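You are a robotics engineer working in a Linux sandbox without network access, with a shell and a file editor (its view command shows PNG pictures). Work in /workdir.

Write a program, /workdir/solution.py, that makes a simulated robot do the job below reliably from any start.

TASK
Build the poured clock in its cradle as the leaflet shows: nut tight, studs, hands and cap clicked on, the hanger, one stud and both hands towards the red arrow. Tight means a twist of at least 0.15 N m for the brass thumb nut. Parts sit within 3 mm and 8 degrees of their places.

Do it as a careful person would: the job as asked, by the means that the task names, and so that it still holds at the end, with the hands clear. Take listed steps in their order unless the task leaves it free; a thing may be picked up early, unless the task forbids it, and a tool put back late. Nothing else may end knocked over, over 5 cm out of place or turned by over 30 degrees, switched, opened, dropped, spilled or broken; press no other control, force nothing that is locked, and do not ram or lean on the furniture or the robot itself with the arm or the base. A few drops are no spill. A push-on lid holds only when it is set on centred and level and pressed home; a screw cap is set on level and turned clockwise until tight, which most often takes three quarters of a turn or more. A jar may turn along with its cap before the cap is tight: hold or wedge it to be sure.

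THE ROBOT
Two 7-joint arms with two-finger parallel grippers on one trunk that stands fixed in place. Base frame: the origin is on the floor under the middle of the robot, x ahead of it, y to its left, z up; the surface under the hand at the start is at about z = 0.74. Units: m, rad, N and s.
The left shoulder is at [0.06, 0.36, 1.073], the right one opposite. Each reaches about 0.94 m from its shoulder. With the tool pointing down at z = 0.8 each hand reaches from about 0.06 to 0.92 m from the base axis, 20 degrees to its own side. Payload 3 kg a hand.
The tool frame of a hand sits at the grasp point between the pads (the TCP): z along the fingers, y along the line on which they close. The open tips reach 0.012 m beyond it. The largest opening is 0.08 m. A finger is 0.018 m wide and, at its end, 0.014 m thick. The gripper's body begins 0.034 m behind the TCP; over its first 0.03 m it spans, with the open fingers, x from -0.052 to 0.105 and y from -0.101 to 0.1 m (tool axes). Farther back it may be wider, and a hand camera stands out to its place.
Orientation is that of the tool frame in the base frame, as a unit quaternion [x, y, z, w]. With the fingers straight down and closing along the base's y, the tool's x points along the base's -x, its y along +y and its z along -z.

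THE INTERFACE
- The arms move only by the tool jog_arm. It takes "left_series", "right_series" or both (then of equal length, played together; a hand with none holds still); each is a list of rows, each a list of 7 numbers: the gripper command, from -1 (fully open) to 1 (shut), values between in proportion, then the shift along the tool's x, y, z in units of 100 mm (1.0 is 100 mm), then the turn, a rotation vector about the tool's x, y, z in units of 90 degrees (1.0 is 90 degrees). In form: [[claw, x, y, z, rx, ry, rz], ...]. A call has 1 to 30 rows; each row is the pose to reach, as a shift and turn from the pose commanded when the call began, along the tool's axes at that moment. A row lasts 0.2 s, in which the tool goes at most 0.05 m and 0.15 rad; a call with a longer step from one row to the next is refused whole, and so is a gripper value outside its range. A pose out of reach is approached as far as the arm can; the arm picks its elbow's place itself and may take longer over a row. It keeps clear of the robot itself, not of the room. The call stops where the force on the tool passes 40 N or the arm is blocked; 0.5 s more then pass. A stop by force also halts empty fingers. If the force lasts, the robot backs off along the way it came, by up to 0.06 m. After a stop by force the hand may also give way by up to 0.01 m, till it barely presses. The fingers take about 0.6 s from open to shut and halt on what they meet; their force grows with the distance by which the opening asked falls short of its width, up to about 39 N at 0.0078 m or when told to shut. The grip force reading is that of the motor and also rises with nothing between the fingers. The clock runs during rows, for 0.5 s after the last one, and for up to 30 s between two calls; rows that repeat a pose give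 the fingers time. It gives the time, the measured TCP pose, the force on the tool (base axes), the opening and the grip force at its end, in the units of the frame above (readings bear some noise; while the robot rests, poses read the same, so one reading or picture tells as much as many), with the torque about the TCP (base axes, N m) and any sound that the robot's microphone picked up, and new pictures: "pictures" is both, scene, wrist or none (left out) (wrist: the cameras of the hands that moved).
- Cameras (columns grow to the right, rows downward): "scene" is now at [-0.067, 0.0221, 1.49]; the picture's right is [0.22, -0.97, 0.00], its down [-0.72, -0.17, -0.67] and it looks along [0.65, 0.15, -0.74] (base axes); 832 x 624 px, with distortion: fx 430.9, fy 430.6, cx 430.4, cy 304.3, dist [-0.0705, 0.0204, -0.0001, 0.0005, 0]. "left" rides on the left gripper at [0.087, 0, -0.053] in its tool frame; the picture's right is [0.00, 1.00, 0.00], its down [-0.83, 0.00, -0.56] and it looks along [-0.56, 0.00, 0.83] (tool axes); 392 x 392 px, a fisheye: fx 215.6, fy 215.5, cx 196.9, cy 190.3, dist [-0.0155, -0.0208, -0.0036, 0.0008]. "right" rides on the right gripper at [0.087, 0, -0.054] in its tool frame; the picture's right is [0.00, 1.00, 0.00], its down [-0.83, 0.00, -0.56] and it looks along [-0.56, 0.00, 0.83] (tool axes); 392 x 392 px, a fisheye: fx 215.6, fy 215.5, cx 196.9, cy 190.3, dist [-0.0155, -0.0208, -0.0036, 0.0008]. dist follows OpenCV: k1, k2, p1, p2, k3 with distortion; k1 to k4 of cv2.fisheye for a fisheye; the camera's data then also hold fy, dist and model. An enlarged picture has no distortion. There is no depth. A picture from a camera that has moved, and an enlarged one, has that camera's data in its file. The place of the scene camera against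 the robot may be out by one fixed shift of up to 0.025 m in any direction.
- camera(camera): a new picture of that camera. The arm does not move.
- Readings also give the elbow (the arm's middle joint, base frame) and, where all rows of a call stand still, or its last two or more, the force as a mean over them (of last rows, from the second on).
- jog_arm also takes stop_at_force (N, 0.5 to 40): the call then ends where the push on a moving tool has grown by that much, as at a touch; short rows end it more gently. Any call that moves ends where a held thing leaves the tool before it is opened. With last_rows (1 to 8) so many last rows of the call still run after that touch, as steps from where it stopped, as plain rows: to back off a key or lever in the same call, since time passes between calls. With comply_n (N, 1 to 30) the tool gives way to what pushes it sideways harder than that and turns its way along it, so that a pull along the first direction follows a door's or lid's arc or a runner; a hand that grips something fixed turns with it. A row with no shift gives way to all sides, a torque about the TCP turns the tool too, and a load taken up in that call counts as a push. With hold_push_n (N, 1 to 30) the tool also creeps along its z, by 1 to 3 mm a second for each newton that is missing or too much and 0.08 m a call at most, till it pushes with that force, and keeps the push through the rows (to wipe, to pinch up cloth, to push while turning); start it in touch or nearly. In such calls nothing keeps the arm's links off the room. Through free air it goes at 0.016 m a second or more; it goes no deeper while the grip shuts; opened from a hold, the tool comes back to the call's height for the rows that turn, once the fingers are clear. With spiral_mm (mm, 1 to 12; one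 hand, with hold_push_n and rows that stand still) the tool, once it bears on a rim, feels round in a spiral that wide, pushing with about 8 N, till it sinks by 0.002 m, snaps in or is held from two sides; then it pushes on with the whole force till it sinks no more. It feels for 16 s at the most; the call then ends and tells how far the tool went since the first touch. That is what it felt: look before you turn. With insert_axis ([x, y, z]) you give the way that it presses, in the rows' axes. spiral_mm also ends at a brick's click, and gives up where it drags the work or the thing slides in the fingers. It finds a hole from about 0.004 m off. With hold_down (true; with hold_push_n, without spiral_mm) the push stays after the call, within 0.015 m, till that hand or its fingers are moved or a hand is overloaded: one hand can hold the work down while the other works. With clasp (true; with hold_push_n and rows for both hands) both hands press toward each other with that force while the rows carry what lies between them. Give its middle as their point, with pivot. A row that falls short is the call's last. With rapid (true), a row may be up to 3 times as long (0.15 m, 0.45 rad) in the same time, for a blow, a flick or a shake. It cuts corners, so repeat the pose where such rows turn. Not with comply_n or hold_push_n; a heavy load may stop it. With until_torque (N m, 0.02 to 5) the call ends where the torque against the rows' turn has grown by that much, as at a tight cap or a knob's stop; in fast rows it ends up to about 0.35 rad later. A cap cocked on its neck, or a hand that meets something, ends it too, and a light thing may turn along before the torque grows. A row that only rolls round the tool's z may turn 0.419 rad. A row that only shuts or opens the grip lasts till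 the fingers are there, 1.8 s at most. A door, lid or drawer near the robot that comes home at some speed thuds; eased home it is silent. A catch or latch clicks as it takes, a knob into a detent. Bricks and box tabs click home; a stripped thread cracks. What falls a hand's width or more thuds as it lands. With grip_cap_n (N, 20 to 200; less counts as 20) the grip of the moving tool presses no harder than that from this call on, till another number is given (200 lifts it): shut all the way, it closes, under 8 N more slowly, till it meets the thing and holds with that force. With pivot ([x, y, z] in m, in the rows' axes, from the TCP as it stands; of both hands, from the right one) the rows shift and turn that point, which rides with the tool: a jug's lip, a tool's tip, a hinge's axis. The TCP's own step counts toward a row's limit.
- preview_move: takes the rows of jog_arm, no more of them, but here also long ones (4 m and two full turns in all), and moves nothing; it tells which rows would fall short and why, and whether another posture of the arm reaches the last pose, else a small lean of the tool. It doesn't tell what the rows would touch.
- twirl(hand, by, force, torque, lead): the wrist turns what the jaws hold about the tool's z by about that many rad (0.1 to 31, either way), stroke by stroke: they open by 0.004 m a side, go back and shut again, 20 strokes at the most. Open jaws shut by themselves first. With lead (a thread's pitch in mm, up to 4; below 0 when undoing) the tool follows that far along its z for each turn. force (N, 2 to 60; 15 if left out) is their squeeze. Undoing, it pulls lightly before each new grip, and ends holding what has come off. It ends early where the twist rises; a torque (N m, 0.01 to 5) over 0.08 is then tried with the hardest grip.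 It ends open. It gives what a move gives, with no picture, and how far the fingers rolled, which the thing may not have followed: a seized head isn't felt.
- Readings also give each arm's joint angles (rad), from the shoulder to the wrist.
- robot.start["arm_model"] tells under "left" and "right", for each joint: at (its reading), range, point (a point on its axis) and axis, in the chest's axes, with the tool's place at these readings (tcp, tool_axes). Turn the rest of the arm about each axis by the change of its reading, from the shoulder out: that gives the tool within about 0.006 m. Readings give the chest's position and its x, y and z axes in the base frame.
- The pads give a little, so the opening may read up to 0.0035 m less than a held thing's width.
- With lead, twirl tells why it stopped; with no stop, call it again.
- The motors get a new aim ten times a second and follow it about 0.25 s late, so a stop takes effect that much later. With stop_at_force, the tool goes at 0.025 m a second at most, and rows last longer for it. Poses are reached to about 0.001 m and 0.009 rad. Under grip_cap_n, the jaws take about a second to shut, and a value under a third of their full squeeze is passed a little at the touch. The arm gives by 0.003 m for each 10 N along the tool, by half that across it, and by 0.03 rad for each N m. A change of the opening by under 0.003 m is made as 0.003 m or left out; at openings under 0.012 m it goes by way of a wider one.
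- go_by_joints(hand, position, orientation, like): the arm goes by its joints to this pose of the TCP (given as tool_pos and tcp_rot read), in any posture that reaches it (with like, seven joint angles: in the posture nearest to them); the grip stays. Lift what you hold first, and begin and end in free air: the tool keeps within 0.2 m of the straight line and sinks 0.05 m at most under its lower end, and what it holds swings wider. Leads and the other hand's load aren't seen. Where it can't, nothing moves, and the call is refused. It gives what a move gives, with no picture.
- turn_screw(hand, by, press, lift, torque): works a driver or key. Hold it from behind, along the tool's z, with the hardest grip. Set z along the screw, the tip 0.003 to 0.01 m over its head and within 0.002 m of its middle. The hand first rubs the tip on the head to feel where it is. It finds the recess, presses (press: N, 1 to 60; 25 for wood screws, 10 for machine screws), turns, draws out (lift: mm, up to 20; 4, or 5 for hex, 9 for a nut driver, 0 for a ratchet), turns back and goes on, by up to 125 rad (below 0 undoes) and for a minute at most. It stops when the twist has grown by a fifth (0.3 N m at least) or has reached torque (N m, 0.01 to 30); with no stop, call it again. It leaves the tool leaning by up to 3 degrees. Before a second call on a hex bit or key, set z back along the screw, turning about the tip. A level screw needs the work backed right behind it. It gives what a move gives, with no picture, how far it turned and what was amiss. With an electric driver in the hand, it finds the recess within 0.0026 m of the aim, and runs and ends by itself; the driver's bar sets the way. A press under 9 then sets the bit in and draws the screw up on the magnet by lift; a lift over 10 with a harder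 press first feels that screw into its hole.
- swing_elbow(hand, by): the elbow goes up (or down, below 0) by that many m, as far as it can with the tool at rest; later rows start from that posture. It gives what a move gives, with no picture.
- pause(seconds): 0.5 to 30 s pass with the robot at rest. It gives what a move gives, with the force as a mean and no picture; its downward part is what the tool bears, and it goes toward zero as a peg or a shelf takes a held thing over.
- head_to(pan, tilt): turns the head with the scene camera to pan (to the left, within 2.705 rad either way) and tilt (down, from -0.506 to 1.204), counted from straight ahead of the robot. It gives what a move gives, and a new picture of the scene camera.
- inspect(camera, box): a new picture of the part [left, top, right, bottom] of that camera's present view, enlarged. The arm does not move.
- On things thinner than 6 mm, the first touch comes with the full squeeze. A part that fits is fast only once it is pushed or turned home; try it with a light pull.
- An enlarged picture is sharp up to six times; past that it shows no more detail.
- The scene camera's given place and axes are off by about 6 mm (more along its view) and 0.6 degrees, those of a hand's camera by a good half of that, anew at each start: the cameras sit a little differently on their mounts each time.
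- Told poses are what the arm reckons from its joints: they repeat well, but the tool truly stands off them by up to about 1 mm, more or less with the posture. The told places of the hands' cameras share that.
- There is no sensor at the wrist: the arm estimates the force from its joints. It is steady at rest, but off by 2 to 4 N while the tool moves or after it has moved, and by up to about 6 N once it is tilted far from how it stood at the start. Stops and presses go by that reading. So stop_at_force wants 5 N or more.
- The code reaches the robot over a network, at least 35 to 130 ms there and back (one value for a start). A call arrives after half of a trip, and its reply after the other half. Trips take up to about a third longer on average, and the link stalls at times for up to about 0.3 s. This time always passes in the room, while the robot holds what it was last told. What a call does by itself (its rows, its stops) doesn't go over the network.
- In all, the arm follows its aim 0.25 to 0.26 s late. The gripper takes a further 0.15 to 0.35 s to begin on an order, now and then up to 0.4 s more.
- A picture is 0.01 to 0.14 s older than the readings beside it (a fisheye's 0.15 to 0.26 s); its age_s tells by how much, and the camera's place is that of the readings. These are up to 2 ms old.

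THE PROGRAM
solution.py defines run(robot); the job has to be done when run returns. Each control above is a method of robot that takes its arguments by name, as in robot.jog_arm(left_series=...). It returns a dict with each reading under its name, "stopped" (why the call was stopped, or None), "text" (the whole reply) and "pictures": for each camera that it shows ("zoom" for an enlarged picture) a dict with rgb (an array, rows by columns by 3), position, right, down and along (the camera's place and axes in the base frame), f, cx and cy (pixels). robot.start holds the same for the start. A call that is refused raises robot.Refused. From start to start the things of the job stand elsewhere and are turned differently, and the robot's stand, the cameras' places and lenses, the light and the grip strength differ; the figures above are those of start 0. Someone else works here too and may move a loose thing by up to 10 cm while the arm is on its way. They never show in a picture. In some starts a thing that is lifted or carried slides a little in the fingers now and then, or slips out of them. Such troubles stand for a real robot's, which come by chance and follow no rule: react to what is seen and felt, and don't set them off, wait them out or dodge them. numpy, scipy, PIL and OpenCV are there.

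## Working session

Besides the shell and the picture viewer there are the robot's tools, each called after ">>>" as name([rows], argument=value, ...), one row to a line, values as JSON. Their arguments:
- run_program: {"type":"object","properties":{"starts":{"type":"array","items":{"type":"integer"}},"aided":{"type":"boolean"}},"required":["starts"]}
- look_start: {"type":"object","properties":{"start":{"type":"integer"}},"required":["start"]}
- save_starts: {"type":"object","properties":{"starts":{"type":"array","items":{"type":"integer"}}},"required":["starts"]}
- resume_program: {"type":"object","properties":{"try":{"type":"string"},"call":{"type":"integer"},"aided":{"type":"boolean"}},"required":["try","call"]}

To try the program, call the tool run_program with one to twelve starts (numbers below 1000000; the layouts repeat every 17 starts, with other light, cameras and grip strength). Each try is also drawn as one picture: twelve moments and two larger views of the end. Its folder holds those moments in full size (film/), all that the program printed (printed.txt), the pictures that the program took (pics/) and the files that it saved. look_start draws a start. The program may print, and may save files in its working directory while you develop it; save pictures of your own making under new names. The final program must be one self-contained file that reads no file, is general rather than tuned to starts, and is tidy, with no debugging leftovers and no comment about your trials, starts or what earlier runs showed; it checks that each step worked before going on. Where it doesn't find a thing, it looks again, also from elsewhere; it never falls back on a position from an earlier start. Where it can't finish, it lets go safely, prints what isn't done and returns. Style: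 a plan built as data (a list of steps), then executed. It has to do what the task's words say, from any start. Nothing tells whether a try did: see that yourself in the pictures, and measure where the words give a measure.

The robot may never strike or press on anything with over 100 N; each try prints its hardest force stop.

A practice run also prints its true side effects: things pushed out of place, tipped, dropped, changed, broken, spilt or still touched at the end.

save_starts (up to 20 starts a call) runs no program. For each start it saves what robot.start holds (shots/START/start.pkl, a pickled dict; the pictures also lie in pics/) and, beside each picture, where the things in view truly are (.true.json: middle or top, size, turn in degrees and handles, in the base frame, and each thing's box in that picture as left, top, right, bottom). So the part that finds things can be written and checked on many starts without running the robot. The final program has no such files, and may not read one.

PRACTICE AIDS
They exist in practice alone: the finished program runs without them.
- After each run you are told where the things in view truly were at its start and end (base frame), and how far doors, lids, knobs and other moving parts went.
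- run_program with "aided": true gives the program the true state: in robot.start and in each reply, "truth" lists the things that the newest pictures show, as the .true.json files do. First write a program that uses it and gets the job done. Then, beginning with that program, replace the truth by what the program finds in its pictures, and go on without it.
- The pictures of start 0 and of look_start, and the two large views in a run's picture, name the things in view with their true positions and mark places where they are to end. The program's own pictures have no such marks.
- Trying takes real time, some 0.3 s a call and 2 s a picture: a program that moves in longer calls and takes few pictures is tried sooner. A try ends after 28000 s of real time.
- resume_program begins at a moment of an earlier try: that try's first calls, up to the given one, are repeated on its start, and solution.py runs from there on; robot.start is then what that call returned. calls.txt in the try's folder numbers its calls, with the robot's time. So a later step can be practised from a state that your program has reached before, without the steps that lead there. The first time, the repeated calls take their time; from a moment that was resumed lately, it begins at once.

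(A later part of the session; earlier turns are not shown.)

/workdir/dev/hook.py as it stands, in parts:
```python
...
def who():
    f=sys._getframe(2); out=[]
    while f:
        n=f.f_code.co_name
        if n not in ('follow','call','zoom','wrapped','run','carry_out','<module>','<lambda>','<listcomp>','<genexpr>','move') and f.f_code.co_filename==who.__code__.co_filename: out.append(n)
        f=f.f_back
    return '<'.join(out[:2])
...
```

>>> run_program(starts=[119,121,123,125,128,129,131,133], aided=true)

```text
start 119: the program ran to its end; ended at 3085 s after 1464 calls; force stops 0; side effects: none; picture: runs/050_start119/film.png
truly, at the start (base frame, m): clock cradle middle [0.697, 0.156, 0.763], turned 82.0 degrees; black clock movement middle [0.519, 0.473, 0.773], turned 141.0 degrees; poured clock face middle [0.715, 0.483, 0.782], turned -91.0 degrees; brass thumb nut middle [0.518, -0.181, 0.749], turned -162.0 degrees; brass hour stud middle [0.682, -0.274, 0.747], turned 53.0 degrees; brass hour stud middle [0.643, -0.219, 0.756], turned 173.0 degrees; brass hour stud middle [0.749, -0.214, 0.756], turned 124.0 degrees; brass hour stud middle [0.65, -0.114, 0.756], turned -118.0 degrees; short yellow hand middle [0.64, -0.085, 0.759], turned -90.0 degrees; long white hand middle [0.649, -0.145, 0.759], turned -90.0 degrees; red centre cap middle [0.696, -0.203, 0.753], turned -131.0 degrees; clock hand board middle [0.678, -0.15, 0.749], turned -90.0 degrees; clock face board middle [0.665, 0.485, 0.759], turned -91.0 degrees
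truly, at the end (base frame, m): clock cradle middle [0.697, 0.157, 0.763], turned 82.0 degrees; black clock movement middle [0.704, 0.156, 0.794], turned 82.0 degrees; poured clock face middle [0.714, 0.155, 0.789], turned -100.0 degrees; brass thumb nut middle [0.713, 0.155, 0.796], turned -87.0 degrees; brass hour stud middle [0.702, 0.085, 0.794], turned -77.0 degrees; brass hour stud middle [0.784, 0.143, 0.794], turned -164.0 degrees; brass hour stud middle [0.644, 0.167, 0.794], turned 143.0 degrees; brass hour stud middle [0.726, 0.225, 0.794], turned -5.0 degrees; short yellow hand middle [0.695, 0.157, 0.805], turned 82.0 degrees; long white hand middle [0.728, 0.083, 0.794], turned -21.0 degrees; red centre cap middle [0.713, 0.155, 0.818], turned -88.0 degrees; clock face board middle [0.664, 0.485, 0.759], turned -91.0 degrees
nut tight, a stud hole to the arrow: the nut was dropped
nut tight, a stud hole to the arrow: the nut is not where it was seen
first stud clicked in: the stud was dropped
third stud clicked in: the stud was dropped
third stud clicked in: the stud has slipped out of the fingers
third stud clicked in: the stud is not in its place
yellow hand clicked on, to the arrow: the yellow hand was dropped
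yellow hand clicked on, to the arrow: the yellow hand was dropped
white hand clicked on, to the arrow: the white hand does not come within reach of its place
white hand clicked on, to the arrow: the white hand does not come within reach of its place
white hand clicked on, to the arrow: something is in the way at the white hand
white hand clicked on, to the arrow: something is in the way at the white hand
white hand clicked on, to the arrow: the white hand was dropped
white hand clicked on, to the arrow: the white hand was dropped
white hand clicked on, to the arrow: the white hand is not where it was seen
white hand clicked on, to the arrow: the white hand is not where it was seen
cap clicked on: the cap was dropped
cap clicked on: the cap was dropped
cap clicked on: the cap is not where it was seen
cap clicked on: the cap is not where it was seen
cap clicked on: the cap and its place are not seen where they were
cap clicked on: the cap and its place are not seen where they were
cap clicked on: the cap is not where it was seen
The clock is built.

start 121: the program ran to its end; ended at 1951 s after 890 calls; force stops 3, the hardest at 40 N; side effects: none; picture: runs/050_start121/film.png
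truly, at the start (base frame, m): clock cradle middle [0.724, 0.07, 0.763], turned -105.0 degrees; black clock movement middle [0.605, 0.279, 0.773], turned 65.0 degrees; poured clock face middle [0.76, 0.345, 0.782], turned -85.0 degrees; brass thumb nut middle [0.632, -0.375, 0.75], turned -14.0 degrees; brass hour stud middle [0.741, -0.201, 0.756], turned 4.0 degrees; short yellow hand middle [0.675, -0.188, 0.759], turned -86.0 degrees; long white hand middle [0.689, -0.248, 0.759], turned -86.0 degrees; clock face board middle [0.71, 0.341, 0.759], turned -85.0 degrees; clock hand board middle [0.718, -0.25, 0.749], turned -86.0 degrees
truly, at the end (base frame, m): clock cradle middle [0.724, 0.07, 0.763], turned -105.0 degrees; black clock movement middle [0.718, 0.071, 0.794], turned -105.0 degrees; poured clock face middle [0.709, 0.073, 0.789], turned -107.0 degrees; brass thumb nut middle [0.709, 0.073, 0.796], turned 28.0 degrees; brass hour stud middle [0.689, 0.005, 0.794], turned -168.0 degrees; brass hour stud middle [0.73, 0.141, 0.794], turned -110.0 degrees; brass hour stud middle [0.777, 0.052, 0.794], turned -80.0 degrees; brass hour stud middle [0.642, 0.094, 0.794], turned -45.0 degrees; short yellow hand middle [0.726, 0.068, 0.805], turned -107.0 degrees; long white hand middle [0.735, 0.066, 0.811], turned -107.0 degrees; red centre cap middle [0.709, 0.073, 0.818], turned 13.0 degrees
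nut tight, a stud hole to the arrow: the nut was dropped
first stud clicked in: the stud was dropped
third stud clicked in: the stud was dropped
yellow hand clicked on, to the arrow: the yellow hand was dropped
yellow hand clicked on, to the arrow: the yellow hand was dropped
white hand clicked on, to the arrow: the white hand was dropped
white hand clicked on, to the arrow: the white hand does not come within reach of its place
white hand clicked on, to the arrow: the white hand does not come within reach of its place
white hand clicked on, to the arrow: the white hand was dropped
cap clicked on: the cap was dropped
cap clicked on: the cap was dropped
The clock is built.

start 123: the program ran to its end; ended at 2771 s after 1070 calls; force stops 0; side effects: none; picture: runs/050_start123/film.png
truly, at the start (base frame, m): clock cradle middle [0.694, 0.036, 0.763], turned 104.0 degrees; black clock movement middle [0.513, 0.298, 0.773], turned 48.0 degrees; poured clock face middle [0.676, 0.331, 0.782], turned -97.0 degrees; brass thumb nut middle [0.397, -0.166, 0.744], turned -25.0 degrees; brass hour stud middle [0.739, -0.278, 0.756], turned 111.0 degrees; brass hour stud middle [0.671, -0.357, 0.756], turned -138.0 degrees; brass hour stud middle [0.824, -0.305, 0.756], turned 127.0 degrees; brass hour stud middle [0.711, -0.239, 0.756], turned 102.0 degrees; short yellow hand middle [0.64, -0.185, 0.759], turned -90.0 degrees; long white hand middle [0.649, -0.245, 0.759], turned -90.0 degrees; red centre cap middle [0.686, -0.169, 0.753], turned -86.0 degrees; clock face board middle [0.627, 0.337, 0.759], turned -97.0 degrees; clock hand board middle [0.678, -0.25, 0.749], turned -90.0 degrees
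truly, at the end (base frame, m): clock cradle middle [0.714, 0.019, 0.763], turned 111.0 degrees; black clock movement middle [0.72, 0.021, 0.794], turned 112.0 degrees; poured clock face middle [0.729, 0.024, 0.789], turned -67.0 degrees; brass thumb nut middle [0.728, 0.024, 0.796], turned 44.0 degrees; brass hour stud middle [0.701, 0.089, 0.794], turned 164.0 degrees; brass hour stud middle [0.756, -0.042, 0.794], turned -102.0 degrees; brass hour stud middle [0.663, -0.004, 0.794], turned 167.0 degrees; brass hour stud middle [0.794, 0.051, 0.794], turned -127.0 degrees; short yellow hand middle [0.718, -0.117, 0.742], turned -135.0 degrees; long white hand middle [0.685, -0.21, 0.755], turned 177.0 degrees; red centre cap middle [0.72, -0.015, 0.798], turned -10.0 degrees; clock face board middle [0.627, 0.337, 0.759], turned -97.0 degrees
nut tight, a stud hole to the arrow: the nut was dropped
first stud clicked in: the stud was dropped
third stud clicked in: the stud was dropped
yellow hand clicked on, to the arrow: the yellow hand was dropped
yellow hand clicked on, to the arrow: there is no way to take the yellow hand
yellow hand clicked on, to the arrow: there is no way to take the yellow hand
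yellow hand clicked on, to the arrow: there is no way to take the yellow hand
yellow hand clicked on, to the arrow: there is no way to take the yellow hand
yellow hand clicked on, to the arrow: there is no way to take the yellow hand
yellow hand clicked on, to the arrow: there is no way to take the yellow hand
yellow hand clicked on, to the arrow: the yellow hand does not come within reach of its place
white hand clicked on, to the arrow: the white hand was dropped
white hand clicked on, to the arrow: no white hand is to be found
white hand clicked on, to the arrow: no white hand is to be found
white hand clicked on, to the arrow: the white hand is not where it was seen
white hand clicked on, to the arrow: the white hand is not where it was seen
white hand clicked on, to the arrow: no white hand is to be found
white hand clicked on, to the arrow: no white hand is to be found
white hand clicked on, to the arrow: no white hand is to be found
cap clicked on: the cap was dropped
cap clicked on: the cap was dropped
cap clicked on: no cap is to be found
cap clicked on: no cap is to be found
cap clicked on: no cap is to be found
cap clicked on: no cap is to be found
cap clicked on: no cap is to be found
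cap clicked on: no cap is to be found
The clock is built.

start 125: the program ran to its end; ended at 2000 s after 868 calls; force stops 0; side effects: none; picture: runs/050_start125/film.png
truly, at the start (base frame, m): clock cradle middle [0.686, -0.07, 0.763], turned 90.0 degrees; black clock movement middle [0.54, 0.273, 0.773], turned 166.0 degrees; poured clock face middle [0.701, 0.333, 0.782], turned -100.0 degrees; brass thumb nut middle [0.395, -0.247, 0.744], turned -66.0 degrees; brass hour stud middle [0.738, -0.201, 0.756], turned -161.0 degrees; brass hour stud middle [0.752, -0.285, 0.756], turned 69.0 degrees; brass hour stud middle [0.785, -0.42, 0.747], turned -42.0 degrees; short yellow hand middle [0.64, -0.235, 0.759], turned -90.0 degrees; long white hand middle [0.649, -0.295, 0.759], turned -90.0 degrees; red centre cap middle [0.724, -0.281, 0.753], turned -14.0 degrees; clock hand board middle [0.678, -0.3, 0.749], turned -90.0 degrees; clock face board middle [0.651, 0.342, 0.759], turned -100.0 degrees
truly, at the end (base frame, m): clock cradle middle [0.686, -0.07, 0.763], turned 90.0 degrees; black clock movement middle [0.716, -0.072, 0.801], turned 89.0 degrees; poured clock face middle [0.726, -0.071, 0.796], turned -91.0 degrees; brass thumb nut middle [0.725, -0.072, 0.803], turned -4.0 degrees; brass hour stud middle [0.847, -0.164, 0.747], turned 60.0 degrees; brass hour stud middle [0.785, -0.42, 0.747], turned -42.0 degrees; short yellow hand middle [0.64, -0.235, 0.759], turned -90.0 degrees; long white hand middle [0.649, -0.295, 0.759], turned -90.0 degrees; red centre cap middle [0.666, -0.338, 0.753], turned -21.0 degrees; clock face board middle [0.651, 0.342, 0.759], turned -100.0 degrees
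econd stud clicked in: the cradle is not to be made out
third stud clicked in: the cradle is not to be made out
third stud clicked in: the cradle is not to be made out
third stud clicked in: the cradle is not to be made out
third stud clicked in: the cradle is not to be made out
third stud clicked in: the cradle is not to be made out
third stud clicked in: the cradle is not to be made out
third stud clicked in: the cradle is not to be made out
third stud clicked in: the cradle is not to be made out
fourth stud clicked in: the cradle is not to be made out
fourth stud clicked in: the cradle is not to be made out
fourth stud clicked in: the cradle is not to be made out
fourth stud clicked in: the cradle is not to be made out
fourth stud clicked in: the cradle is not to be made out
fourth stud clicked in: the cradle is not to be made out
fourth stud clicked in: the cradle is not to be made out
fourth stud clicked in: the cradle is not to be made out
yellow hand clicked on, to the arrow: the cradle is not to be made out
yellow hand clicked on, to the arrow: the cradle is not to be made out
yellow hand clicked on, to the arrow: the cradle is not to be made out
yellow hand clicked on, to the arrow: the cradle is not to be made out
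yellow hand clicked on, to the arrow: the cradle is not to be made out
yellow hand clicked on, to the arrow: the cradle is not to be made out
yellow hand clicked on, to the arrow: the cradle is not to be made out
yellow hand clicked on, to the arrow: the cradle is not to be made out
white hand clicked on, to the arrow: the cradle is not to be made out
white hand clicked on, to the arrow: the cradle is not to be made out
white hand clicked on, to the arrow: the cradle is not to be made out
white hand clicked on, to the arrow: the cradle is not to be made out
white hand clicked on, to the arrow: the cradle is not to be made out
white hand clicked on, to the arrow: the cradle is not to be made out
white hand clicked on, to the arrow: the cradle is not to be made out
white hand clicked on, to the arrow: the cradle is not to be made out
cap clicked on: the cradle is not to be made out
cap clicked on: the cradle is not to be made out
cap clicked on: the cradle is not to be made out
cap clicked on: the cradle is not to be made out
cap clicked on: the cradle is not to be made out
cap clicked on: the cradle is not to be made out
cap clicked on: the cradle is not to be made out
cap clicked on: the cradle is not to be made out
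The clock is built.

start 128: the program ran to its end; ended at 2961 s after 1312 calls; force stops 4, the hardest at 40 N; side effects: none; picture: runs/050_start128/film.png
truly, at the start (base frame, m): clock cradle middle [0.697, -0.055, 0.763], turned 77.0 degrees; black clock movement middle [0.531, 0.182, 0.773], turned 7.0 degrees; poured clock face middle [0.728, 0.261, 0.782], turned -89.0 degrees; brass thumb nut middle [0.527, -0.252, 0.753], turned -3.0 degrees; short yellow hand middle [0.627, -0.297, 0.759], turned -93.0 degrees; long white hand middle [0.633, -0.357, 0.759], turned -93.0 degrees; clock face board middle [0.678, 0.261, 0.759], turned -89.0 degrees; clock hand board middle [0.661, -0.364, 0.749], turned -93.0 degrees
truly, at the end (base frame, m): clock cradle middle [0.697, -0.055, 0.763], turned 77.0 degrees; black clock movement middle [0.702, -0.057, 0.794], turned 77.0 degrees; poured clock face middle [0.712, -0.058, 0.789], turned -105.0 degrees; brass thumb nut middle [0.711, -0.059, 0.796], turned -60.0 degrees; brass hour stud middle [0.781, -0.076, 0.794], turned -111.0 degrees; brass hour stud middle [0.643, -0.04, 0.794], turned 173.0 degrees; brass hour stud middle [0.694, -0.127, 0.794], turned -123.0 degrees; brass hour stud middle [0.73, 0.011, 0.794], turned 37.0 degrees; short yellow hand middle [0.644, -0.201, 0.742], turned 71.0 degrees; long white hand middle [0.677, -0.111, 0.794], turned 99.0 degrees; red centre cap middle [0.462, 0.0, 0.747], turned -44.0 degrees; clock hand board middle [0.662, -0.364, 0.749], turned -93.0 degrees
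nut tight, a stud hole to the arrow: the nut was dropped
first stud clicked in: the stud was dropped
third stud clicked in: the stud was dropped
yellow hand clicked on, to the arrow: the yellow hand was dropped
yellow hand clicked on, to the arrow: no yellow hand is to be found
yellow hand clicked on, to the arrow: no yellow hand is to be found
yellow hand clicked on, to the arrow: no yellow hand is to be found
yellow hand clicked on, to the arrow: the yellow hand does not come within reach of its place
yellow hand clicked on, to the arrow: the yellow hand does not come within reach of its place
yellow hand clicked on, to the arrow: something is in the way at the yellow hand
yellow hand clicked on, to the arrow: something is in the way at the yellow hand
white hand clicked on, to the arrow: the white hand was dropped
white hand clicked on, to the arrow: the white hand does not come within reach of its place
white hand clicked on, to the arrow: the white hand does not come within reach of its place
white hand clicked on, to the arrow: the white hand does not come within reach of its place
white hand clicked on, to the arrow: the white hand does not come within reach of its place
white hand clicked on, to the arrow: the white hand does not come within reach of its place
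white hand clicked on, to the arrow: the white hand was dropped
white hand clicked on, to the arrow: the white hand and its place are not seen where they were
cap clicked on: the white hand was dropped
cap clicked on: the cap was dropped
cap clicked on: the cap and its place are not seen where they were
cap clicked on: the cap and its place are not seen where they were
cap clicked on: the cap and its place are not seen where they were
cap clicked on: the cap and its place are not seen where they were
cap clicked on: the cap and its place are not seen where they were
cap clicked on: the cap and its place are not seen where they were
The clock is built.

start 129: the program ran to its end; ended at 2707 s after 1050 calls; force stops 0; side effects: none; picture: runs/050_start129/film.png
truly, at the start (base frame, m): clock cradle middle [0.638, 0.122, 0.763], turned -5.0 degrees; black clock movement middle [0.562, 0.411, 0.77], turned 97.0 degrees; poured clock face middle [0.781, 0.493, 0.782], turned -91.0 degrees; brass thumb nut middle [0.529, -0.141, 0.753], turned -79.0 degrees; brass hour stud middle [0.62, -0.19, 0.756], turned -174.0 degrees; short yellow hand middle [0.64, -0.085, 0.759], turned -90.0 degrees; long white hand middle [0.649, -0.145, 0.759], turned -90.0 degrees; red centre cap middle [0.712, -0.209, 0.753], turned -26.0 degrees; clock hand board middle [0.678, -0.15, 0.749], turned -90.0 degrees; clock face board middle [0.731, 0.494, 0.759], turned -91.0 degrees
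truly, at the end (base frame, m): clock cradle middle [0.638, 0.122, 0.763], turned -5.0 degrees; black clock movement middle [0.637, 0.116, 0.794], turned -4.0 degrees; poured clock face middle [0.636, 0.107, 0.789], turned -96.0 degrees; brass thumb nut middle [0.636, 0.107, 0.796], turned -70.0 degrees; brass hour stud middle [0.707, 0.1, 0.794], turned -38.0 degrees; brass hour stud middle [0.644, 0.178, 0.794], turned -95.0 degrees; brass hour stud middle [0.629, 0.037, 0.794], turned -165.0 degrees; brass hour stud middle [0.566, 0.115, 0.794], turned -100.0 degrees; short yellow hand middle [0.644, -0.014, 0.746], turned 46.0 degrees; long white hand middle [0.677, -0.066, 0.754], turned -70.0 degrees; red centre cap middle [0.421, 0.001, 0.744], turned -26.0 degrees
nut tight, a stud hole to the arrow: the nut was dropped
nut tight, a stud hole to the arrow: the nut is not where it was seen
first stud clicked in: the stud was dropped
third stud clicked in: the stud was dropped
yellow hand clicked on, to the arrow: the yellow hand was dropped
yellow hand clicked on, to the arrow: no yellow hand is to be found
yellow hand clicked on, to the arrow: no yellow hand is to be found
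yellow hand clicked on, to the arrow: no yellow hand is to be found
yellow hand clicked on, to the arrow: no yellow hand is to be found
yellow hand clicked on, to the arrow: no yellow hand is to be found
yellow hand clicked on, to the arrow: no yellow hand is to be found
yellow hand clicked on, to the arrow: no yellow hand is to be found
white hand clicked on, to the arrow: the white hand was dropped
white hand clicked on, to the arrow: the white hand was dropped
white hand clicked on, to the arrow: the white hand and its place are not seen where they were
white hand clicked on, to the arrow: the white hand and its place are not seen where they were
white hand clicked on, to the arrow: the white hand and its place are not seen where they were
white hand clicked on, to the arrow: the white hand and its place are not seen where they were
white hand clicked on, to the arrow: the white hand and its place are not seen where they were
white hand clicked on, to the arrow: the white hand and its place are not seen where they were
cap clicked on: the white hand was dropped
cap clicked on: the cap was dropped
cap clicked on: the cap and its place are not seen where they were
cap clicked on: the cap and its place are not seen where they were
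cap clicked on: the cap and its place are not seen where they were
cap clicked on: the cap and its place are not seen where they were
cap clicked on: the cap and its place are not seen where they were
cap clicked on: the cap and its place are not seen where they were
The clock is built.

start 131: the program ran to its end; ended at 1835 s after 844 calls; force stops 2, the hardest at 40 N; side effects: none; picture: runs/050_start131/film.png
truly, at the start (base frame, m): clock cradle middle [0.728, 0.0, 0.763], turned -90.0 degrees; black clock movement middle [0.472, 0.232, 0.768], turned 122.0 degrees; poured clock face middle [0.727, 0.294, 0.782], turned -102.0 degrees; brass thumb nut middle [0.548, -0.191, 0.744], turned -34.0 degrees; short yellow hand middle [0.69, -0.235, 0.759], turned -90.0 degrees; long white hand middle [0.699, -0.295, 0.759], turned -90.0 degrees; clock face board middle [0.679, 0.304, 0.759], turned -102.0 degrees
truly, at the end (base frame, m): clock cradle middle [0.728, 0.0, 0.763], turned -90.0 degrees; black clock movement middle [0.721, 0.0, 0.794], turned -90.0 degrees; poured clock face middle [0.713, 0.0, 0.789], turned -92.0 degrees; brass thumb nut middle [0.712, 0.0, 0.796], turned -2.0 degrees; brass hour stud middle [0.711, -0.071, 0.794], turned -42.0 degrees; brass hour stud middle [0.784, -0.002, 0.794], turned -16.0 degrees; brass hour stud middle [0.642, 0.002, 0.794], turned -170.0 degrees; brass hour stud middle [0.715, 0.071, 0.794], turned -58.0 degrees; short yellow hand middle [0.73, 0.0, 0.805], turned -88.0 degrees; long white hand middle [0.739, -0.001, 0.811], turned -91.0 degrees; red centre cap middle [0.712, 0.0, 0.818], turned 77.0 degrees
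nut tight, a stud hole to the arrow: the nut was dropped
first stud clicked in: the stud was dropped
first stud clicked in: something is in the way at the stud
second stud clicked in: something is in the way at the stud
third stud clicked in: the stud was dropped
yellow hand clicked on, to the arrow: the yellow hand was dropped
yellow hand clicked on, to the arrow: the yellow hand was dropped
white hand clicked on, to the arrow: the white hand was dropped
white hand clicked on, to the arrow: the white hand does not come within reach of its place
white hand clicked on, to the arrow: the white hand was dropped
cap clicked on: the cap was dropped
cap clicked on: the cap was dropped
cap clicked on: something is in the way at the cap
The clock is built.

start 133: the program ran to its end; ended at 2827 s after 1200 calls; force stops 2, the hardest at 40 N; side effects: none; picture: runs/050_start133/film.png
truly, at the start (base frame, m): clock cradle middle [0.727, -0.038, 0.763], turned 79.0 degrees; black clock movement middle [0.561, 0.28, 0.773], turned 158.0 degrees; poured clock face middle [0.734, 0.273, 0.782], turned -78.0 degrees; brass thumb nut middle [0.448, -0.242, 0.744], turned -168.0 degrees; brass hour stud middle [0.788, -0.258, 0.756], turned -174.0 degrees; brass hour stud middle [0.687, -0.333, 0.756], turned -61.0 degrees; short yellow hand middle [0.69, -0.235, 0.759], turned -90.0 degrees; long white hand middle [0.699, -0.295, 0.759], turned -90.0 degrees; clock face board middle [0.685, 0.262, 0.759], turned -78.0 degrees; clock hand board middle [0.728, -0.3, 0.749], turned -90.0 degrees
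truly, at the end (base frame, m): clock cradle middle [0.729, -0.037, 0.763], turned 79.0 degrees; black clock movement middle [0.736, -0.038, 0.794], turned 80.0 degrees; poured clock face middle [0.745, -0.04, 0.789], turned -101.0 degrees; brass thumb nut middle [0.745, -0.039, 0.796], turned 178.0 degrees; brass hour stud middle [0.815, -0.053, 0.794], turned -172.0 degrees; brass hour stud middle [0.758, 0.03, 0.794], turned -25.0 degrees; brass hour stud middle [0.675, -0.027, 0.794], turned 148.0 degrees; brass hour stud middle [0.732, -0.11, 0.794], turned -57.0 degrees; short yellow hand middle [0.727, -0.037, 0.805], turned 83.0 degrees; long white hand middle [0.757, -0.095, 0.797], turned -38.0 degrees; red centre cap middle [0.46, 0.0, 0.744], turned -33.0 degrees
nut tight, a stud hole to the arrow: the nut was dropped
first stud clicked in: the stud was dropped
third stud clicked in: the stud was dropped
yellow hand clicked on, to the arrow: the yellow hand was dropped
yellow hand clicked on, to the arrow: the yellow hand was dropped
yellow hand clicked on, to the arrow: something is in the way at the yellow hand
yellow hand clicked on, to the arrow: something is in the way at the yellow hand
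white hand clicked on, to the arrow: the white hand was dropped
white hand clicked on, to the arrow: the white hand does not come within reach of its place
white hand clicked on, to the arrow: the white hand was dropped
white hand clicked on, to the arrow: the white hand is not where it was seen
white hand clicked on, to the arrow: no white hand is to be found
white hand clicked on, to the arrow: the white hand is not where it was seen
white hand clicked on, to the arrow: no white hand is to be found
white hand clicked on, to the arrow: no white hand is to be found
cap clicked on: the cap was dropped
cap clicked on: the cap was dropped
cap clicked on: the cap is not where it was seen
cap clicked on: the cap and its place are not seen where they were
cap clicked on: the cap and its place are not seen where they were
cap clicked on: the cap and its place are not seen where they were
cap clicked on: the cap and its place are not seen where they were
cap clicked on: the cap and its place are not seen where they were
The clock is built.
```

```bash
cd /workdir; grep -n "DROP\|TRUE\|>>>\|===" runs/050_start125/log.txt | head -12 | cut -c1-200; sed -n "/=== step 4/,/cradle is not/p" runs/050_start125/log.txt | grep -v "rise<\|grip<\|let_go<" | sed 's/  */ /g' | cut -c1-190 | head -50
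```

```text
1:=== step 0 at call 0 real 0s: look over the bench
15:=== step 1 at call 16 real 32s: movement into the nest, hanger to the arrow
45:=== step 2 at call 45 real 82s: face over the shaft
103:=== step 3 at call 105 real 218s: nut tight, a stud hole to the arrow
122:   DROP nut at [ 564.7 -159.9  832.1] hd 66 ln 0 rl 0
123:>>> nut tight, a stud hole to the arrow: the nut was dropped
129:   TRUE nut[514, -185, 744]y58t0
206:=== step 4 at call 206 real 628s: first stud clicked in
226:   DROP stud at [772.4 -69.1 849.4] hd 95 ln -0 rl -0
227:>>> first stud clicked in: the stud was dropped
233:   TRUE stud[771, -80, 799]y-39t0 stud[752, -285, 756]y159t0 stud[785, -420, 747]y48t0 stud[842, -362, 746]y-178t90
252:>>> first stud clicked in: the stud has slipped out of the fingers
=== step 4 at call 206 real 628s: first stud clicked in
207 566s travel r [ 369.8 -493. 1002.2] hd -9 ln -0 rl -0 F[ 1. 2. -0.] w79.8 J[-0.4 -0.6 -0.1 2.8 -0. 0.9 -0.2] e1.38
208 568s travel r [ 340.8 -500.5 1010.1] hd -15 ln -0 rl -0 F[2. 1. 0.] w79.8 J[-0.4 -0.7 -0.1 2.9 -0. 1. -0.2] e1.37
 survey fac:[706 -70] stu:[690 -69],[778 -416],[822 -352],[732 -199] yel:[621 -234] whi:[622 -294] cap:[607 -72],[719 -279]
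211 575s travel r [ 796.2 -213.2 831. ] hd 14 ln -0 rl -0 F[-0. -1. -1.] w79.8 J[ 0.1 0.9 0.1 1.3 -0.1 0.9 0. ] e1.20
212 576s travel r [ 796.2 -213.4 831.1] hd 14 ln -0 rl -0 F[-1. -1. -1.] w79.8 J[ 0.1 0.9 0.1 1.3 -0.1 0.9 0. ] e1.20
214 578s travel r [ 725.9 -170.1 820.8] hd 14 ln -0 rl -0 F[-0. 1. 1.] w79.8 J[ 0.2 0.8 0.1 1.6 -0.1 0.8 0.1] e1.24
 obs44 identify<measure s0.85 [ 737.7 -200.7 754.1] yaw -0.0 tilt 0.0 d[ 5.2 -1.4 -0.3] || stud[738, -201, 756]y-71t0 stud[752, -285, 756]y159t0
 route 1.3s right cost 0.32 mid [0. 0. 8.9] pick [ 737.7 -200.7 767.7] hd 60 ln -0 rl -0 place [772.2 -68.6 806.4] hd 15 ln 0 rl 0
216 581s travel r [ 725.4 -170.1 839.5] hd 14 ln -0 rl -0 F[-0. 1. -1.] w79.8 J[ 0.2 0.7 0.1 1.6 -0.1 0.8 0.1] e1.25
217 587s travel r [ 738.2 -201.2 804.6] hd 140 ln -0 rl 0 F[-2. 0. -0.] w33.4 J[-0.2 0.9 0.5 1.6 -0.6 0.8 -1.9] e1.22
 obs46 spot<sight s0.77 [ 737.7 -201.2 754.1] yaw -0.0 tilt 0.0 d[ 0. -0.5 0. ] || stud[738, -201, 756]y-71t0 stud[752, -285, 756]y159t0
219 591s travel r [ 738. -200.8 793.1] hd 60 ln -0 rl 0 F[-2. -1. 0.] w33.4 J[-0. 0.8 0.3 1.6 -0.3 0.8 -0.7] e1.22
 obs47 spot<sight s0.82 [ 737.6 -201.1 754.7] yaw -0.0 tilt 0.1 d[-0.1 0.2 0.6] || stud[738, -201, 756]y-71t0 stud[752, -285, 756]y159t0
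221 592s grip r [ 738. -200.8 793.1] hd 60 ln -0 rl 0 F[-2. -1. 0.] w23.4 
222 593s lower r [ 737.8 -200.8 776.2] hd 60 ln -0 rl 0 F[-1. -1. -0.] w23.4 
223 595s lower r [ 737.9 -201. 767.8] hd 60 ln -0 rl 0 F[-1. -0. 1.] w23.4 
224 597s grip r [ 737.9 -201. 767.8] hd 60 ln -0 rl 0 F[-1. -0. 1.] w11.6 
225 598s rise r [ 737.7 -201.2 797.3] hd 60 ln -0 rl 0 F[-0. -1. -0.] w11.6 
226 601s travel r [772.4 -69.1 849.4] hd 95 ln -0 rl -0 F[ 0. -0. -2.] w23.6 J[ 0.1 1. 0.4 1.1 -0.4 1.1 -1.1] e1.17
 DROP stud at [772.4 -69.1 849.4] hd 95 ln -0 rl -0
>>> first stud clicked in: the stud was dropped
227 603s let_go r [772.5 -68.7 849.5] hd 95 ln -0 rl -0 F[-0. -0. -2.] w33.5 
228 604s rise r [772. -68.4 879.2] hd 95 ln -0 rl 0 F[ 0. 0. -1.] w33.5 
229 611s travel r [ 389.5 -492.1 997.6] hd -5 ln -0 rl -0 F[-1. 1. 0.] w33.5 J[-0.5 -0.5 0.2 2.8 0.1 0.9 -0.4] e1.39
230 613s travel r [ 339.5 -499. 1009.6] hd -15 ln -0 rl -0 F[-1. 0. 1.] w33.5 J[-0.6 -0.7 0.1 2.9 0.1 1. -0.3] e1.37
 survey fac:[708 -70] stu:[691 -69],[782 -419],[838 -360],[748 -283] yel:[623 -235] whi:[625 -296] cap:[608 -72],[722 -280]
 TRUE stud[771, -80, 799]y-39t0 stud[752, -285, 756]y159t0 stud[785, -420, 747]y48t0 stud[842, -362, 746]y-178t90
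233 614s travel r [ 339.5 -499. 1009.6] hd -15 ln -0 rl -0 F[-1. 0. 1.] w33.5 J[-0.6 -0.7 0.1 2.9 0.1 1. -0.3] e1.37
234 621s travel r [ 806.3 -250. 831.4] hd 56 ln -0 rl -0 F[0. 1. 0.] w79.8 J[-0.1 1. 0.3 1.2 -0.3 1. -0.7] e1.19
235 622s travel r [ 806.3 -250. 831.6] hd 56 ln -0 rl -0 F[0. 1. 0.] w79.8 J[-0.1 1. 0.3 1.2 -0.3 1. -0.7] e1.19
237 624s travel r [ 723.2 -266.9 801.8] hd 56 ln -0 rl -0 F[ 1. -1. 0.] w79.8 J[-0.2 0.8 0.3 1.7 -0.3 0.7 -0.6] e1.25
 obs48 identify<measure s0.89 [ 751.5 -285.2 754.5] yaw 0.0 tilt 0.0 d[ 3.4 -2.1 0.1] || stud[752, -285, 756]y159t0 cap[724, -281, 753]y76t0
 route 0.6s right cost 0.25 mid [0. 0. 8.9] pick [ 751.5 -285.2 767.7] hd 0 ln 0 rl 0 place [772.2 -68.6 806.4] hd 15 ln 0 rl 0
239 627s travel r [ 722.6 -266.9 809.9] hd 56 ln -0 rl -0 F[ 1. -0. 0.] w79.8 J[-0.2 0.8 0.3 1.7 -0.3 0.7 -0.6] e1.25
240 633s travel r [ 751.8 -284.5 805. ] hd -80 ln 0 rl -0 F[-1. 0. 0.] w33.0 J[ 0.2 0.8 -0.1 1.6 0.1 0.8 1.4] e1.23
 obs50 spot<sight s0.89 [ 752.5 -284.6 754.8] yaw 0.0 tilt 0.0 d[1.1 0.6 0.2] || stud[752, -285, 756]y159t0 cap[724, -281, 753]y76t0
242 637s travel r [ 751.8 -284.7 792.7] hd 0 ln 0 rl -0 F[0. 1. 0.] w33.0 J[-0. 0.8 0.1 1.6 -0.2 0.8 0.2] e1.23
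 obs51 spot<sight s0.89 [ 752.5 -284.6 754.3] yaw 0.0 tilt 0.1 d[-0.1 -0.1 -0.5] || stud[752, -285, 756]y159t0 white[649, -295, 759]y0t0
244 638s grip r [ 751.8 -284.7 792.7] hd 0 ln 0 rl -0 F[0. 2. 0.] w23.0 
245 639s lower r [ 752.2 -284.8 775.2] hd 0 ln 0 rl -0 F[-0. 1. 1.] w23.0 
246 641s lower r [ 752.4 -284.9 767.3] hd 0 ln 0 rl -0 F[-1. 1. 0.] w23.0 
247 642s grip r [ 752.4 -284.9 767.3] hd 0 ln 0 rl -0 F[-1. 1. 0.] w11.7 
248 644s rise r [ 752.9 -284.4 797.1] hd 0 ln 0 rl -0 F[-0. 1. -2.] w11.7 
249 646s travel r [ 765.3 -220.1 869.8] hd -20 ln 0 rl -0 F[-1. -0. -1.] w0.0 stopped in row 8 (right hand): the held thing left the tool; thud J[ 0.1 0.8 0.1 1.5 -0.1 0.9 0.6] e1.25
 !! stopped in row 8 (right hand): the held thing left the tool; the commanded pose is now the measured one
>>> first stud clicked in: the stud has slipped out of the fingers
250 648s let_go r [ 765.3 -220. 870. ] hd -20 ln 0 rl -0 F[-1. -1. -2.] w10.0 
251 649s rise r [ 765.4 -220.3 899.8] hd -20 ln 0 rl 0 F[-1. 0. -1.] w10.0 
252 656s travel r [ 339.4 -498.5 1011.1] hd -15 ln 0 rl -0 F[-0. -0. -0.] w10.0 J[-0.3 -0.7 -0.1 2.9 -0.1 1. -0.1] e1.37
```

```bash
cd /workdir; W=170 X="press<\|rub<\|park<" dev/lg 050_start119 9 9 | head -24
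```

```text
=== step 9 at call 629 real 1332s: white hand clicked on, to the arrow
630 1454s travel l [339.6 498.9 1008.6] hd 15 ln 0 rl 0 F[2,-1,-2] w30.4 J[0.8 0.7 0.4 2.9 0.3 1,0.5] e1.36
631 1455s travel l [339.5 499.4 1008.8] hd 15 ln 0 rl 0 F[2,-2,-2] w30.4 J[0.8 0.7 0.4 2.9 0.3 1,0.5] e1.36
 survey fac:[719 157] yel:[709 155] whi:[630 -132] cap:[620 174],[695 -204]
635 1464s travel r [724.4 -138.2 853.9] hd 21 ln 0 rl 0 F[0,0,0] w79.7 J[0.3 0.7 0,1.6 0,0.8 0,] e1.25
636 1466s travel r [724.3 -138.6 853.9] hd 21 ln 0 rl 0 F[0,1,0] w79.7 J[0.3 0.7 0,1.6 0,0.8 0,] e1.25
638 1468s travel r [647.2 -104.2 823.2] hd 21 ln 0 rl 0 F[0,1,1] w79.7 J[0.4 0.6 0,1.9 0,0.7 0.1] e1.28
 obs135 ident s0.86 [634.8 -134.6 750.8] y0.8 t0.7 d[4.3 -2.5 -6.2] || white[662, -134, 751]y-1t0 cap[696, -203, 753]y-41t0
 route 0.2s none
 route 1.4s none
 route 0.0s none
 route 1.4s none
640 1473s travel r [647.2 -104.2 823.2] hd 21 ln 0 rl 0 F[0,1,1] w79.7 J[0.4 0.6 0,1.9 0,0.7 0.1] e1.28
641 1476s travel r [633.7 -121.6 786.4] hd 30 ln -10 rl 0 F[1,1,0] w0.0 J[0.3 0.6 0.1 2,0.1 0.3 0.1] e1.28
642 1477s lower r [634.1 -121.6 771,] hd 30 ln -10 rl 0 F[1,0,0] w0.0 
643 1478s lower r [633.8 -121.7 767.7] hd 30 ln -10 rl 0 F[1,1,2] w0.0 TOUCH
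644 1480s rub r [648.1 -107.2 765.5] hd 30 ln -10 rl 0 F[-1,0,1] w0.0 
645 1481s rise r [647.3 -107.1 795,] hd 30 ln -10 rl 0 F[0,1,-1] w0.0 
646 1488s travel r [355.9 -498.1 1001.8] hd -13 ln 0 rl 0 F[1,1,-1] w0.0 J[0.3 0.6 0.2 2.8 0.1 0.9 0.1] e1.38
647 1489s travel r [341.9 -501.2 1008.9] hd -15 ln 0 rl 0 F[1,1,0] w0.0 J[0.3 0.7 0.2 2.9 0.1 1,0.1] e1.37
 survey fac:[719 157] yel:[709 155] whi:[633 -131] cap:[620 174],[695 -204]
650 1491s travel r [341.8 -501.2 1008.9] hd -15 ln 0 rl 0 F[1,1,0] w0.0 J[0.3 0.7 0.2 2.9 0.1 1,0.1] e1.37
651 1498s travel r [725.7 -137.7 853.4] hd 21 ln 0 rl 0 F[0,1,0] w79.7 J[0.2 0.7 0.1 1.6 0.1 0.9 0,] e1.25
652 1499s travel r [726.6 -137.4 853.7] hd 21 ln 0 rl 0 F[-1,1,0] w79.7 J[0.2 0.7 0.1 1.6 0.1 0.9 0,] e1.25
```

```bash
cd /workdir; sed -i 's/grep -v "travel<\\|rise<\\|grip<\\|let_go</grep -v "s travel\\|s rise\\|s grip\\|s let_go\\|s park\\|s press/' dev/lg; sed -i "s/'<lambda>','<listcomp>'/'_','<lambda>','<listcomp>'/" dev/hook.py; W=170 dev/lg 050_start125 4 4 | sed -n '18,60p'
```

```text
246 641s lower r [752.4 -284.9 767.3] hd 0 ln 0 rl 0 F[-1,1,0] w23.0 
 !! stopped in row 8 (right hand): the held thing left the tool; the commanded pose is now the measured one
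>>> first stud clicked in: the stud has slipped out of the fingers
 survey fac:[709 -70] stu:[692 -70],[840 -361],[761 -243],[783 -420] yel:[623 -236] whi:[626 -296] cap:[608 -73],[666 -339]
 obs52 ident s0.84 [763,-242.6 754.2] y0.0 t0.1 d[2.1 0,0.2] || stud[763, -243, 756]y151t0 yellow[640, -235, 759]y0t0
 route 0.6s right cost 0.25 mid [0,0,8.9] pick [763,-242.6 767.7] hd 0 ln 0 rl 0 place [772.2 -68.6 806.4] hd 15 ln 0 rl 0
 obs54 spot<sight s0.92 [762.3 -242.9 754.4] y0.0 t0.1 d[0.7 0.3 0.2] || stud[763, -243, 756]y151t0 yellow[640, -235, 759]y0t0
 obs55 spot<sight s0.80 [762.4 -242.6 754.5] y0.0 t0.2 d[0,0.3 0.2] || stud[763, -243, 756]y151t0 yellow[640, -235, 759]y0t0
267 681s lower r [762.2 -242.4 775.8] hd 0 ln 0 rl 0 F[0,-1,-1] w22.6 
268 683s lower r [762.5 -242.4 768,] hd 0 ln 0 rl 0 F[1,0,-1] w22.6 
 obs56 see_load<spot s0.91 [0.2 0.2 13.2] y180.0 t179.9 d[0,0.2 0.1]
 obs57 spot<sight s0.21 [768,-63.5 792.7] y0.4 t0.0 d[-4.2 5.1 0.9] || stud[771, -80, 799]y-39t0 stud[772, -68, 817]y-112t0
 obs58 see_load<spot s0.84 [0.2 0.2 13.1] y180.0 t179.9 d[0,0.1 0.1]
 obs59 spot<sight s0.84 [772,-68.3 791.9] y0.4 t0.0 d[0.2 0.3 0.1] || stud[771, -81, 799]y-38t0 stud[773, -68, 807]y168t1
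 obs60 see_load<spot s0.71 [0.2 0.2 13.1] y180.0 t179.3 d[0,0,0.1]
 obs61 spot<sight s0.82 [772.4 -68.2 791.9] y0.4 t0.0 d[0.4 0.1 0,] || stud[771, -81, 799]y-38t0 stud[773, -69, 817]y87t1
278 705s insert r [773.9 -68.8 816.1] hd 15 ln 0 rl 0 F[2,0,8] w11.7 
279 706s lower r [773.3 -68.1 811.2] hd 15 ln 1 rl 0 F[-1,1,1] w11.7 TOUCH
281 708s insert r [771.4 -68.4 812.4] hd 15 ln 1 rl 0 F[1,1,1] w11.7 
282 710s lower r [771.7 -68.8 806.5] hd 16 ln 1 rl 0 F[0,1,4] w11.7 
 obs62 spot<glance s0.13 [774.3 -69.6 792.4] y0.4 t0.0 d[1.9 -1.4 0.1] || face[726, -71, 796]y-1t0 nut[725, -72, 803]y86t0
 obs63 ident s0.23 [790.9 -69,794.4] y-80.4 t48.0 d[18.7 0.4 1.3] || face[726, -71, 796]y-1t0 nut[725, -72, 803]y86t0
>>> first stud clicked in: the stud is not where it was seen
 survey fac:[735 -73] stu:[724 -73],[841 -164],[839 -361],[783 -420] yel:[623 -236] whi:[625 -296] cap:[608 -73],[666 -338]
 obs65 measure_clock<survey_bench s0.49 [725.4 -69.4 742.3] y2.6 t0.0 d[-9.2 3.8 2.3] || cradle[686, -70, 763]y-180t0 face[726, -71, 796]y-1t0
>>> first stud clicked in: the cradle is not to be made out
 survey fac:[735 -73] stu:[724 -73],[841 -164],[839 -361],[783 -420] yel:[623 -236] whi:[625 -296] cap:[608 -73],[666 -338]
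 obs67 measure_clock<survey_bench s0.56 [725.6 -69.7 741.7] y179.7 t0.0 d[-8.9 3.4 1.7] || cradle[686, -70, 763]y-180t0 face[726, -71, 796]y-1t0
>>> first stud clicked in: the cradle is not to be made out
 survey fac:[735 -73] stu:[724 -73],[840 -163],[839 -361],[783 -420] yel:[623 -235] whi:[625 -296] cap:[608 -73],[665 -338]
 obs69 measure_clock<survey_bench s0.51 [726.2 -70.7 742.2] y179.8 t0.0 d[-8.3 2.4 2.2] || cradle[686, -70, 763]y-180t0 face[726, -71, 796]y-1t0
>>> first stud clicked in: the cradle is not to be made out
 survey fac:[735 -73] stu:[724 -73],[841 -164],[839 -361],[783 -420] yel:[623 -235] whi:[625 -296] cap:[608 -73],[665 -338]
 obs71 measure_clock<survey_bench s0.49 [725.4 -69.5 742.2] y2.7 t0.0 d[-9.1 3.7 2.2] || cradle[686, -70, 763]y-180t0 face[726, -71, 796]y-1t0
>>> first stud clicked in: the cradle is not to be made out
 survey fac:[735 -73] stu:[724 -73],[840 -163],[839 -361],[783 -420] yel:[623 -236] whi:[625 -296] cap:[608 -73],[665 -338]
 obs73 measure_clock<survey_bench s0.56 [725.9 -69.6 741.8] y179.6 t0.0 d[-8.6 3.5 1.8] || cradle[686, -70, 763]y-180t0 face[726, -71, 796]y-1t0
>>> first stud clicked in: the cradle is not to be made out
=== step 5 at call 346 real 868s: second stud clicked in
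```

```bash
cd /workdir; grep "^28[2-9] \|^27[4-8] " runs/050_start125/log.txt | sed 's/  */ /g' | cut -c1-130; dev/ob 050_start125 "[57,59,61,62,63,64]" 3 480
```

```text
275 699s travel r [772.5 -69. 828.2] hd -65 ln 0 rl 0 F[-1. 0. 2.] w11.7 J[ 0.4 1. -0. 1.1 0. 1. 1.5] e1.17
277 704s travel r [773. -70.2 819.7] hd 15 ln -0 rl -0 F[1. 0. 6.] w11.7 J[ 0.3 1. 0.2 1.1 -0.2 1. 0.2] e1.16
278 705s insert r [773.9 -68.8 816.1] hd 15 ln 0 rl -0 F[2. 0. 8.] w11.7 
282 710s lower r [771.7 -68.8 806.5] hd 16 ln 1 rl 0 F[-0. 1. 4.] w11.7 
283 712s let_go r [771.9 -68.6 805.1] hd 16 ln 1 rl 0 F[1. 2. 2.] w21.6 
284 713s rise r [771. -68.5 835. ] hd 16 ln 1 rl 0 F[-1. -1. 0.] w21.7 
285 714s travel r [771.8 -69.2 870.5] hd 16 ln 1 rl 0 F[-1. 1. -0.] w21.7 J[ 0.3 1. 0.2 1.1 -0.2 1.1 0.2] e1.19
286 718s travel r [724.2 -68.3 841.4] hd 90 ln -0 rl -3 F[1. 0. 0.] w80.0 J[ 0.1 0.9 0.4 1.5 -0.4 0.9 -0.9] e1.22
288 723s travel r [ 812. -122.8 869.2] hd -28 ln 0 rl -0 F[-0. 0. 1.] w80.0 J[ 0.3 1.1 0. 0.9 -0. 1.2 0.8] e1.15
```

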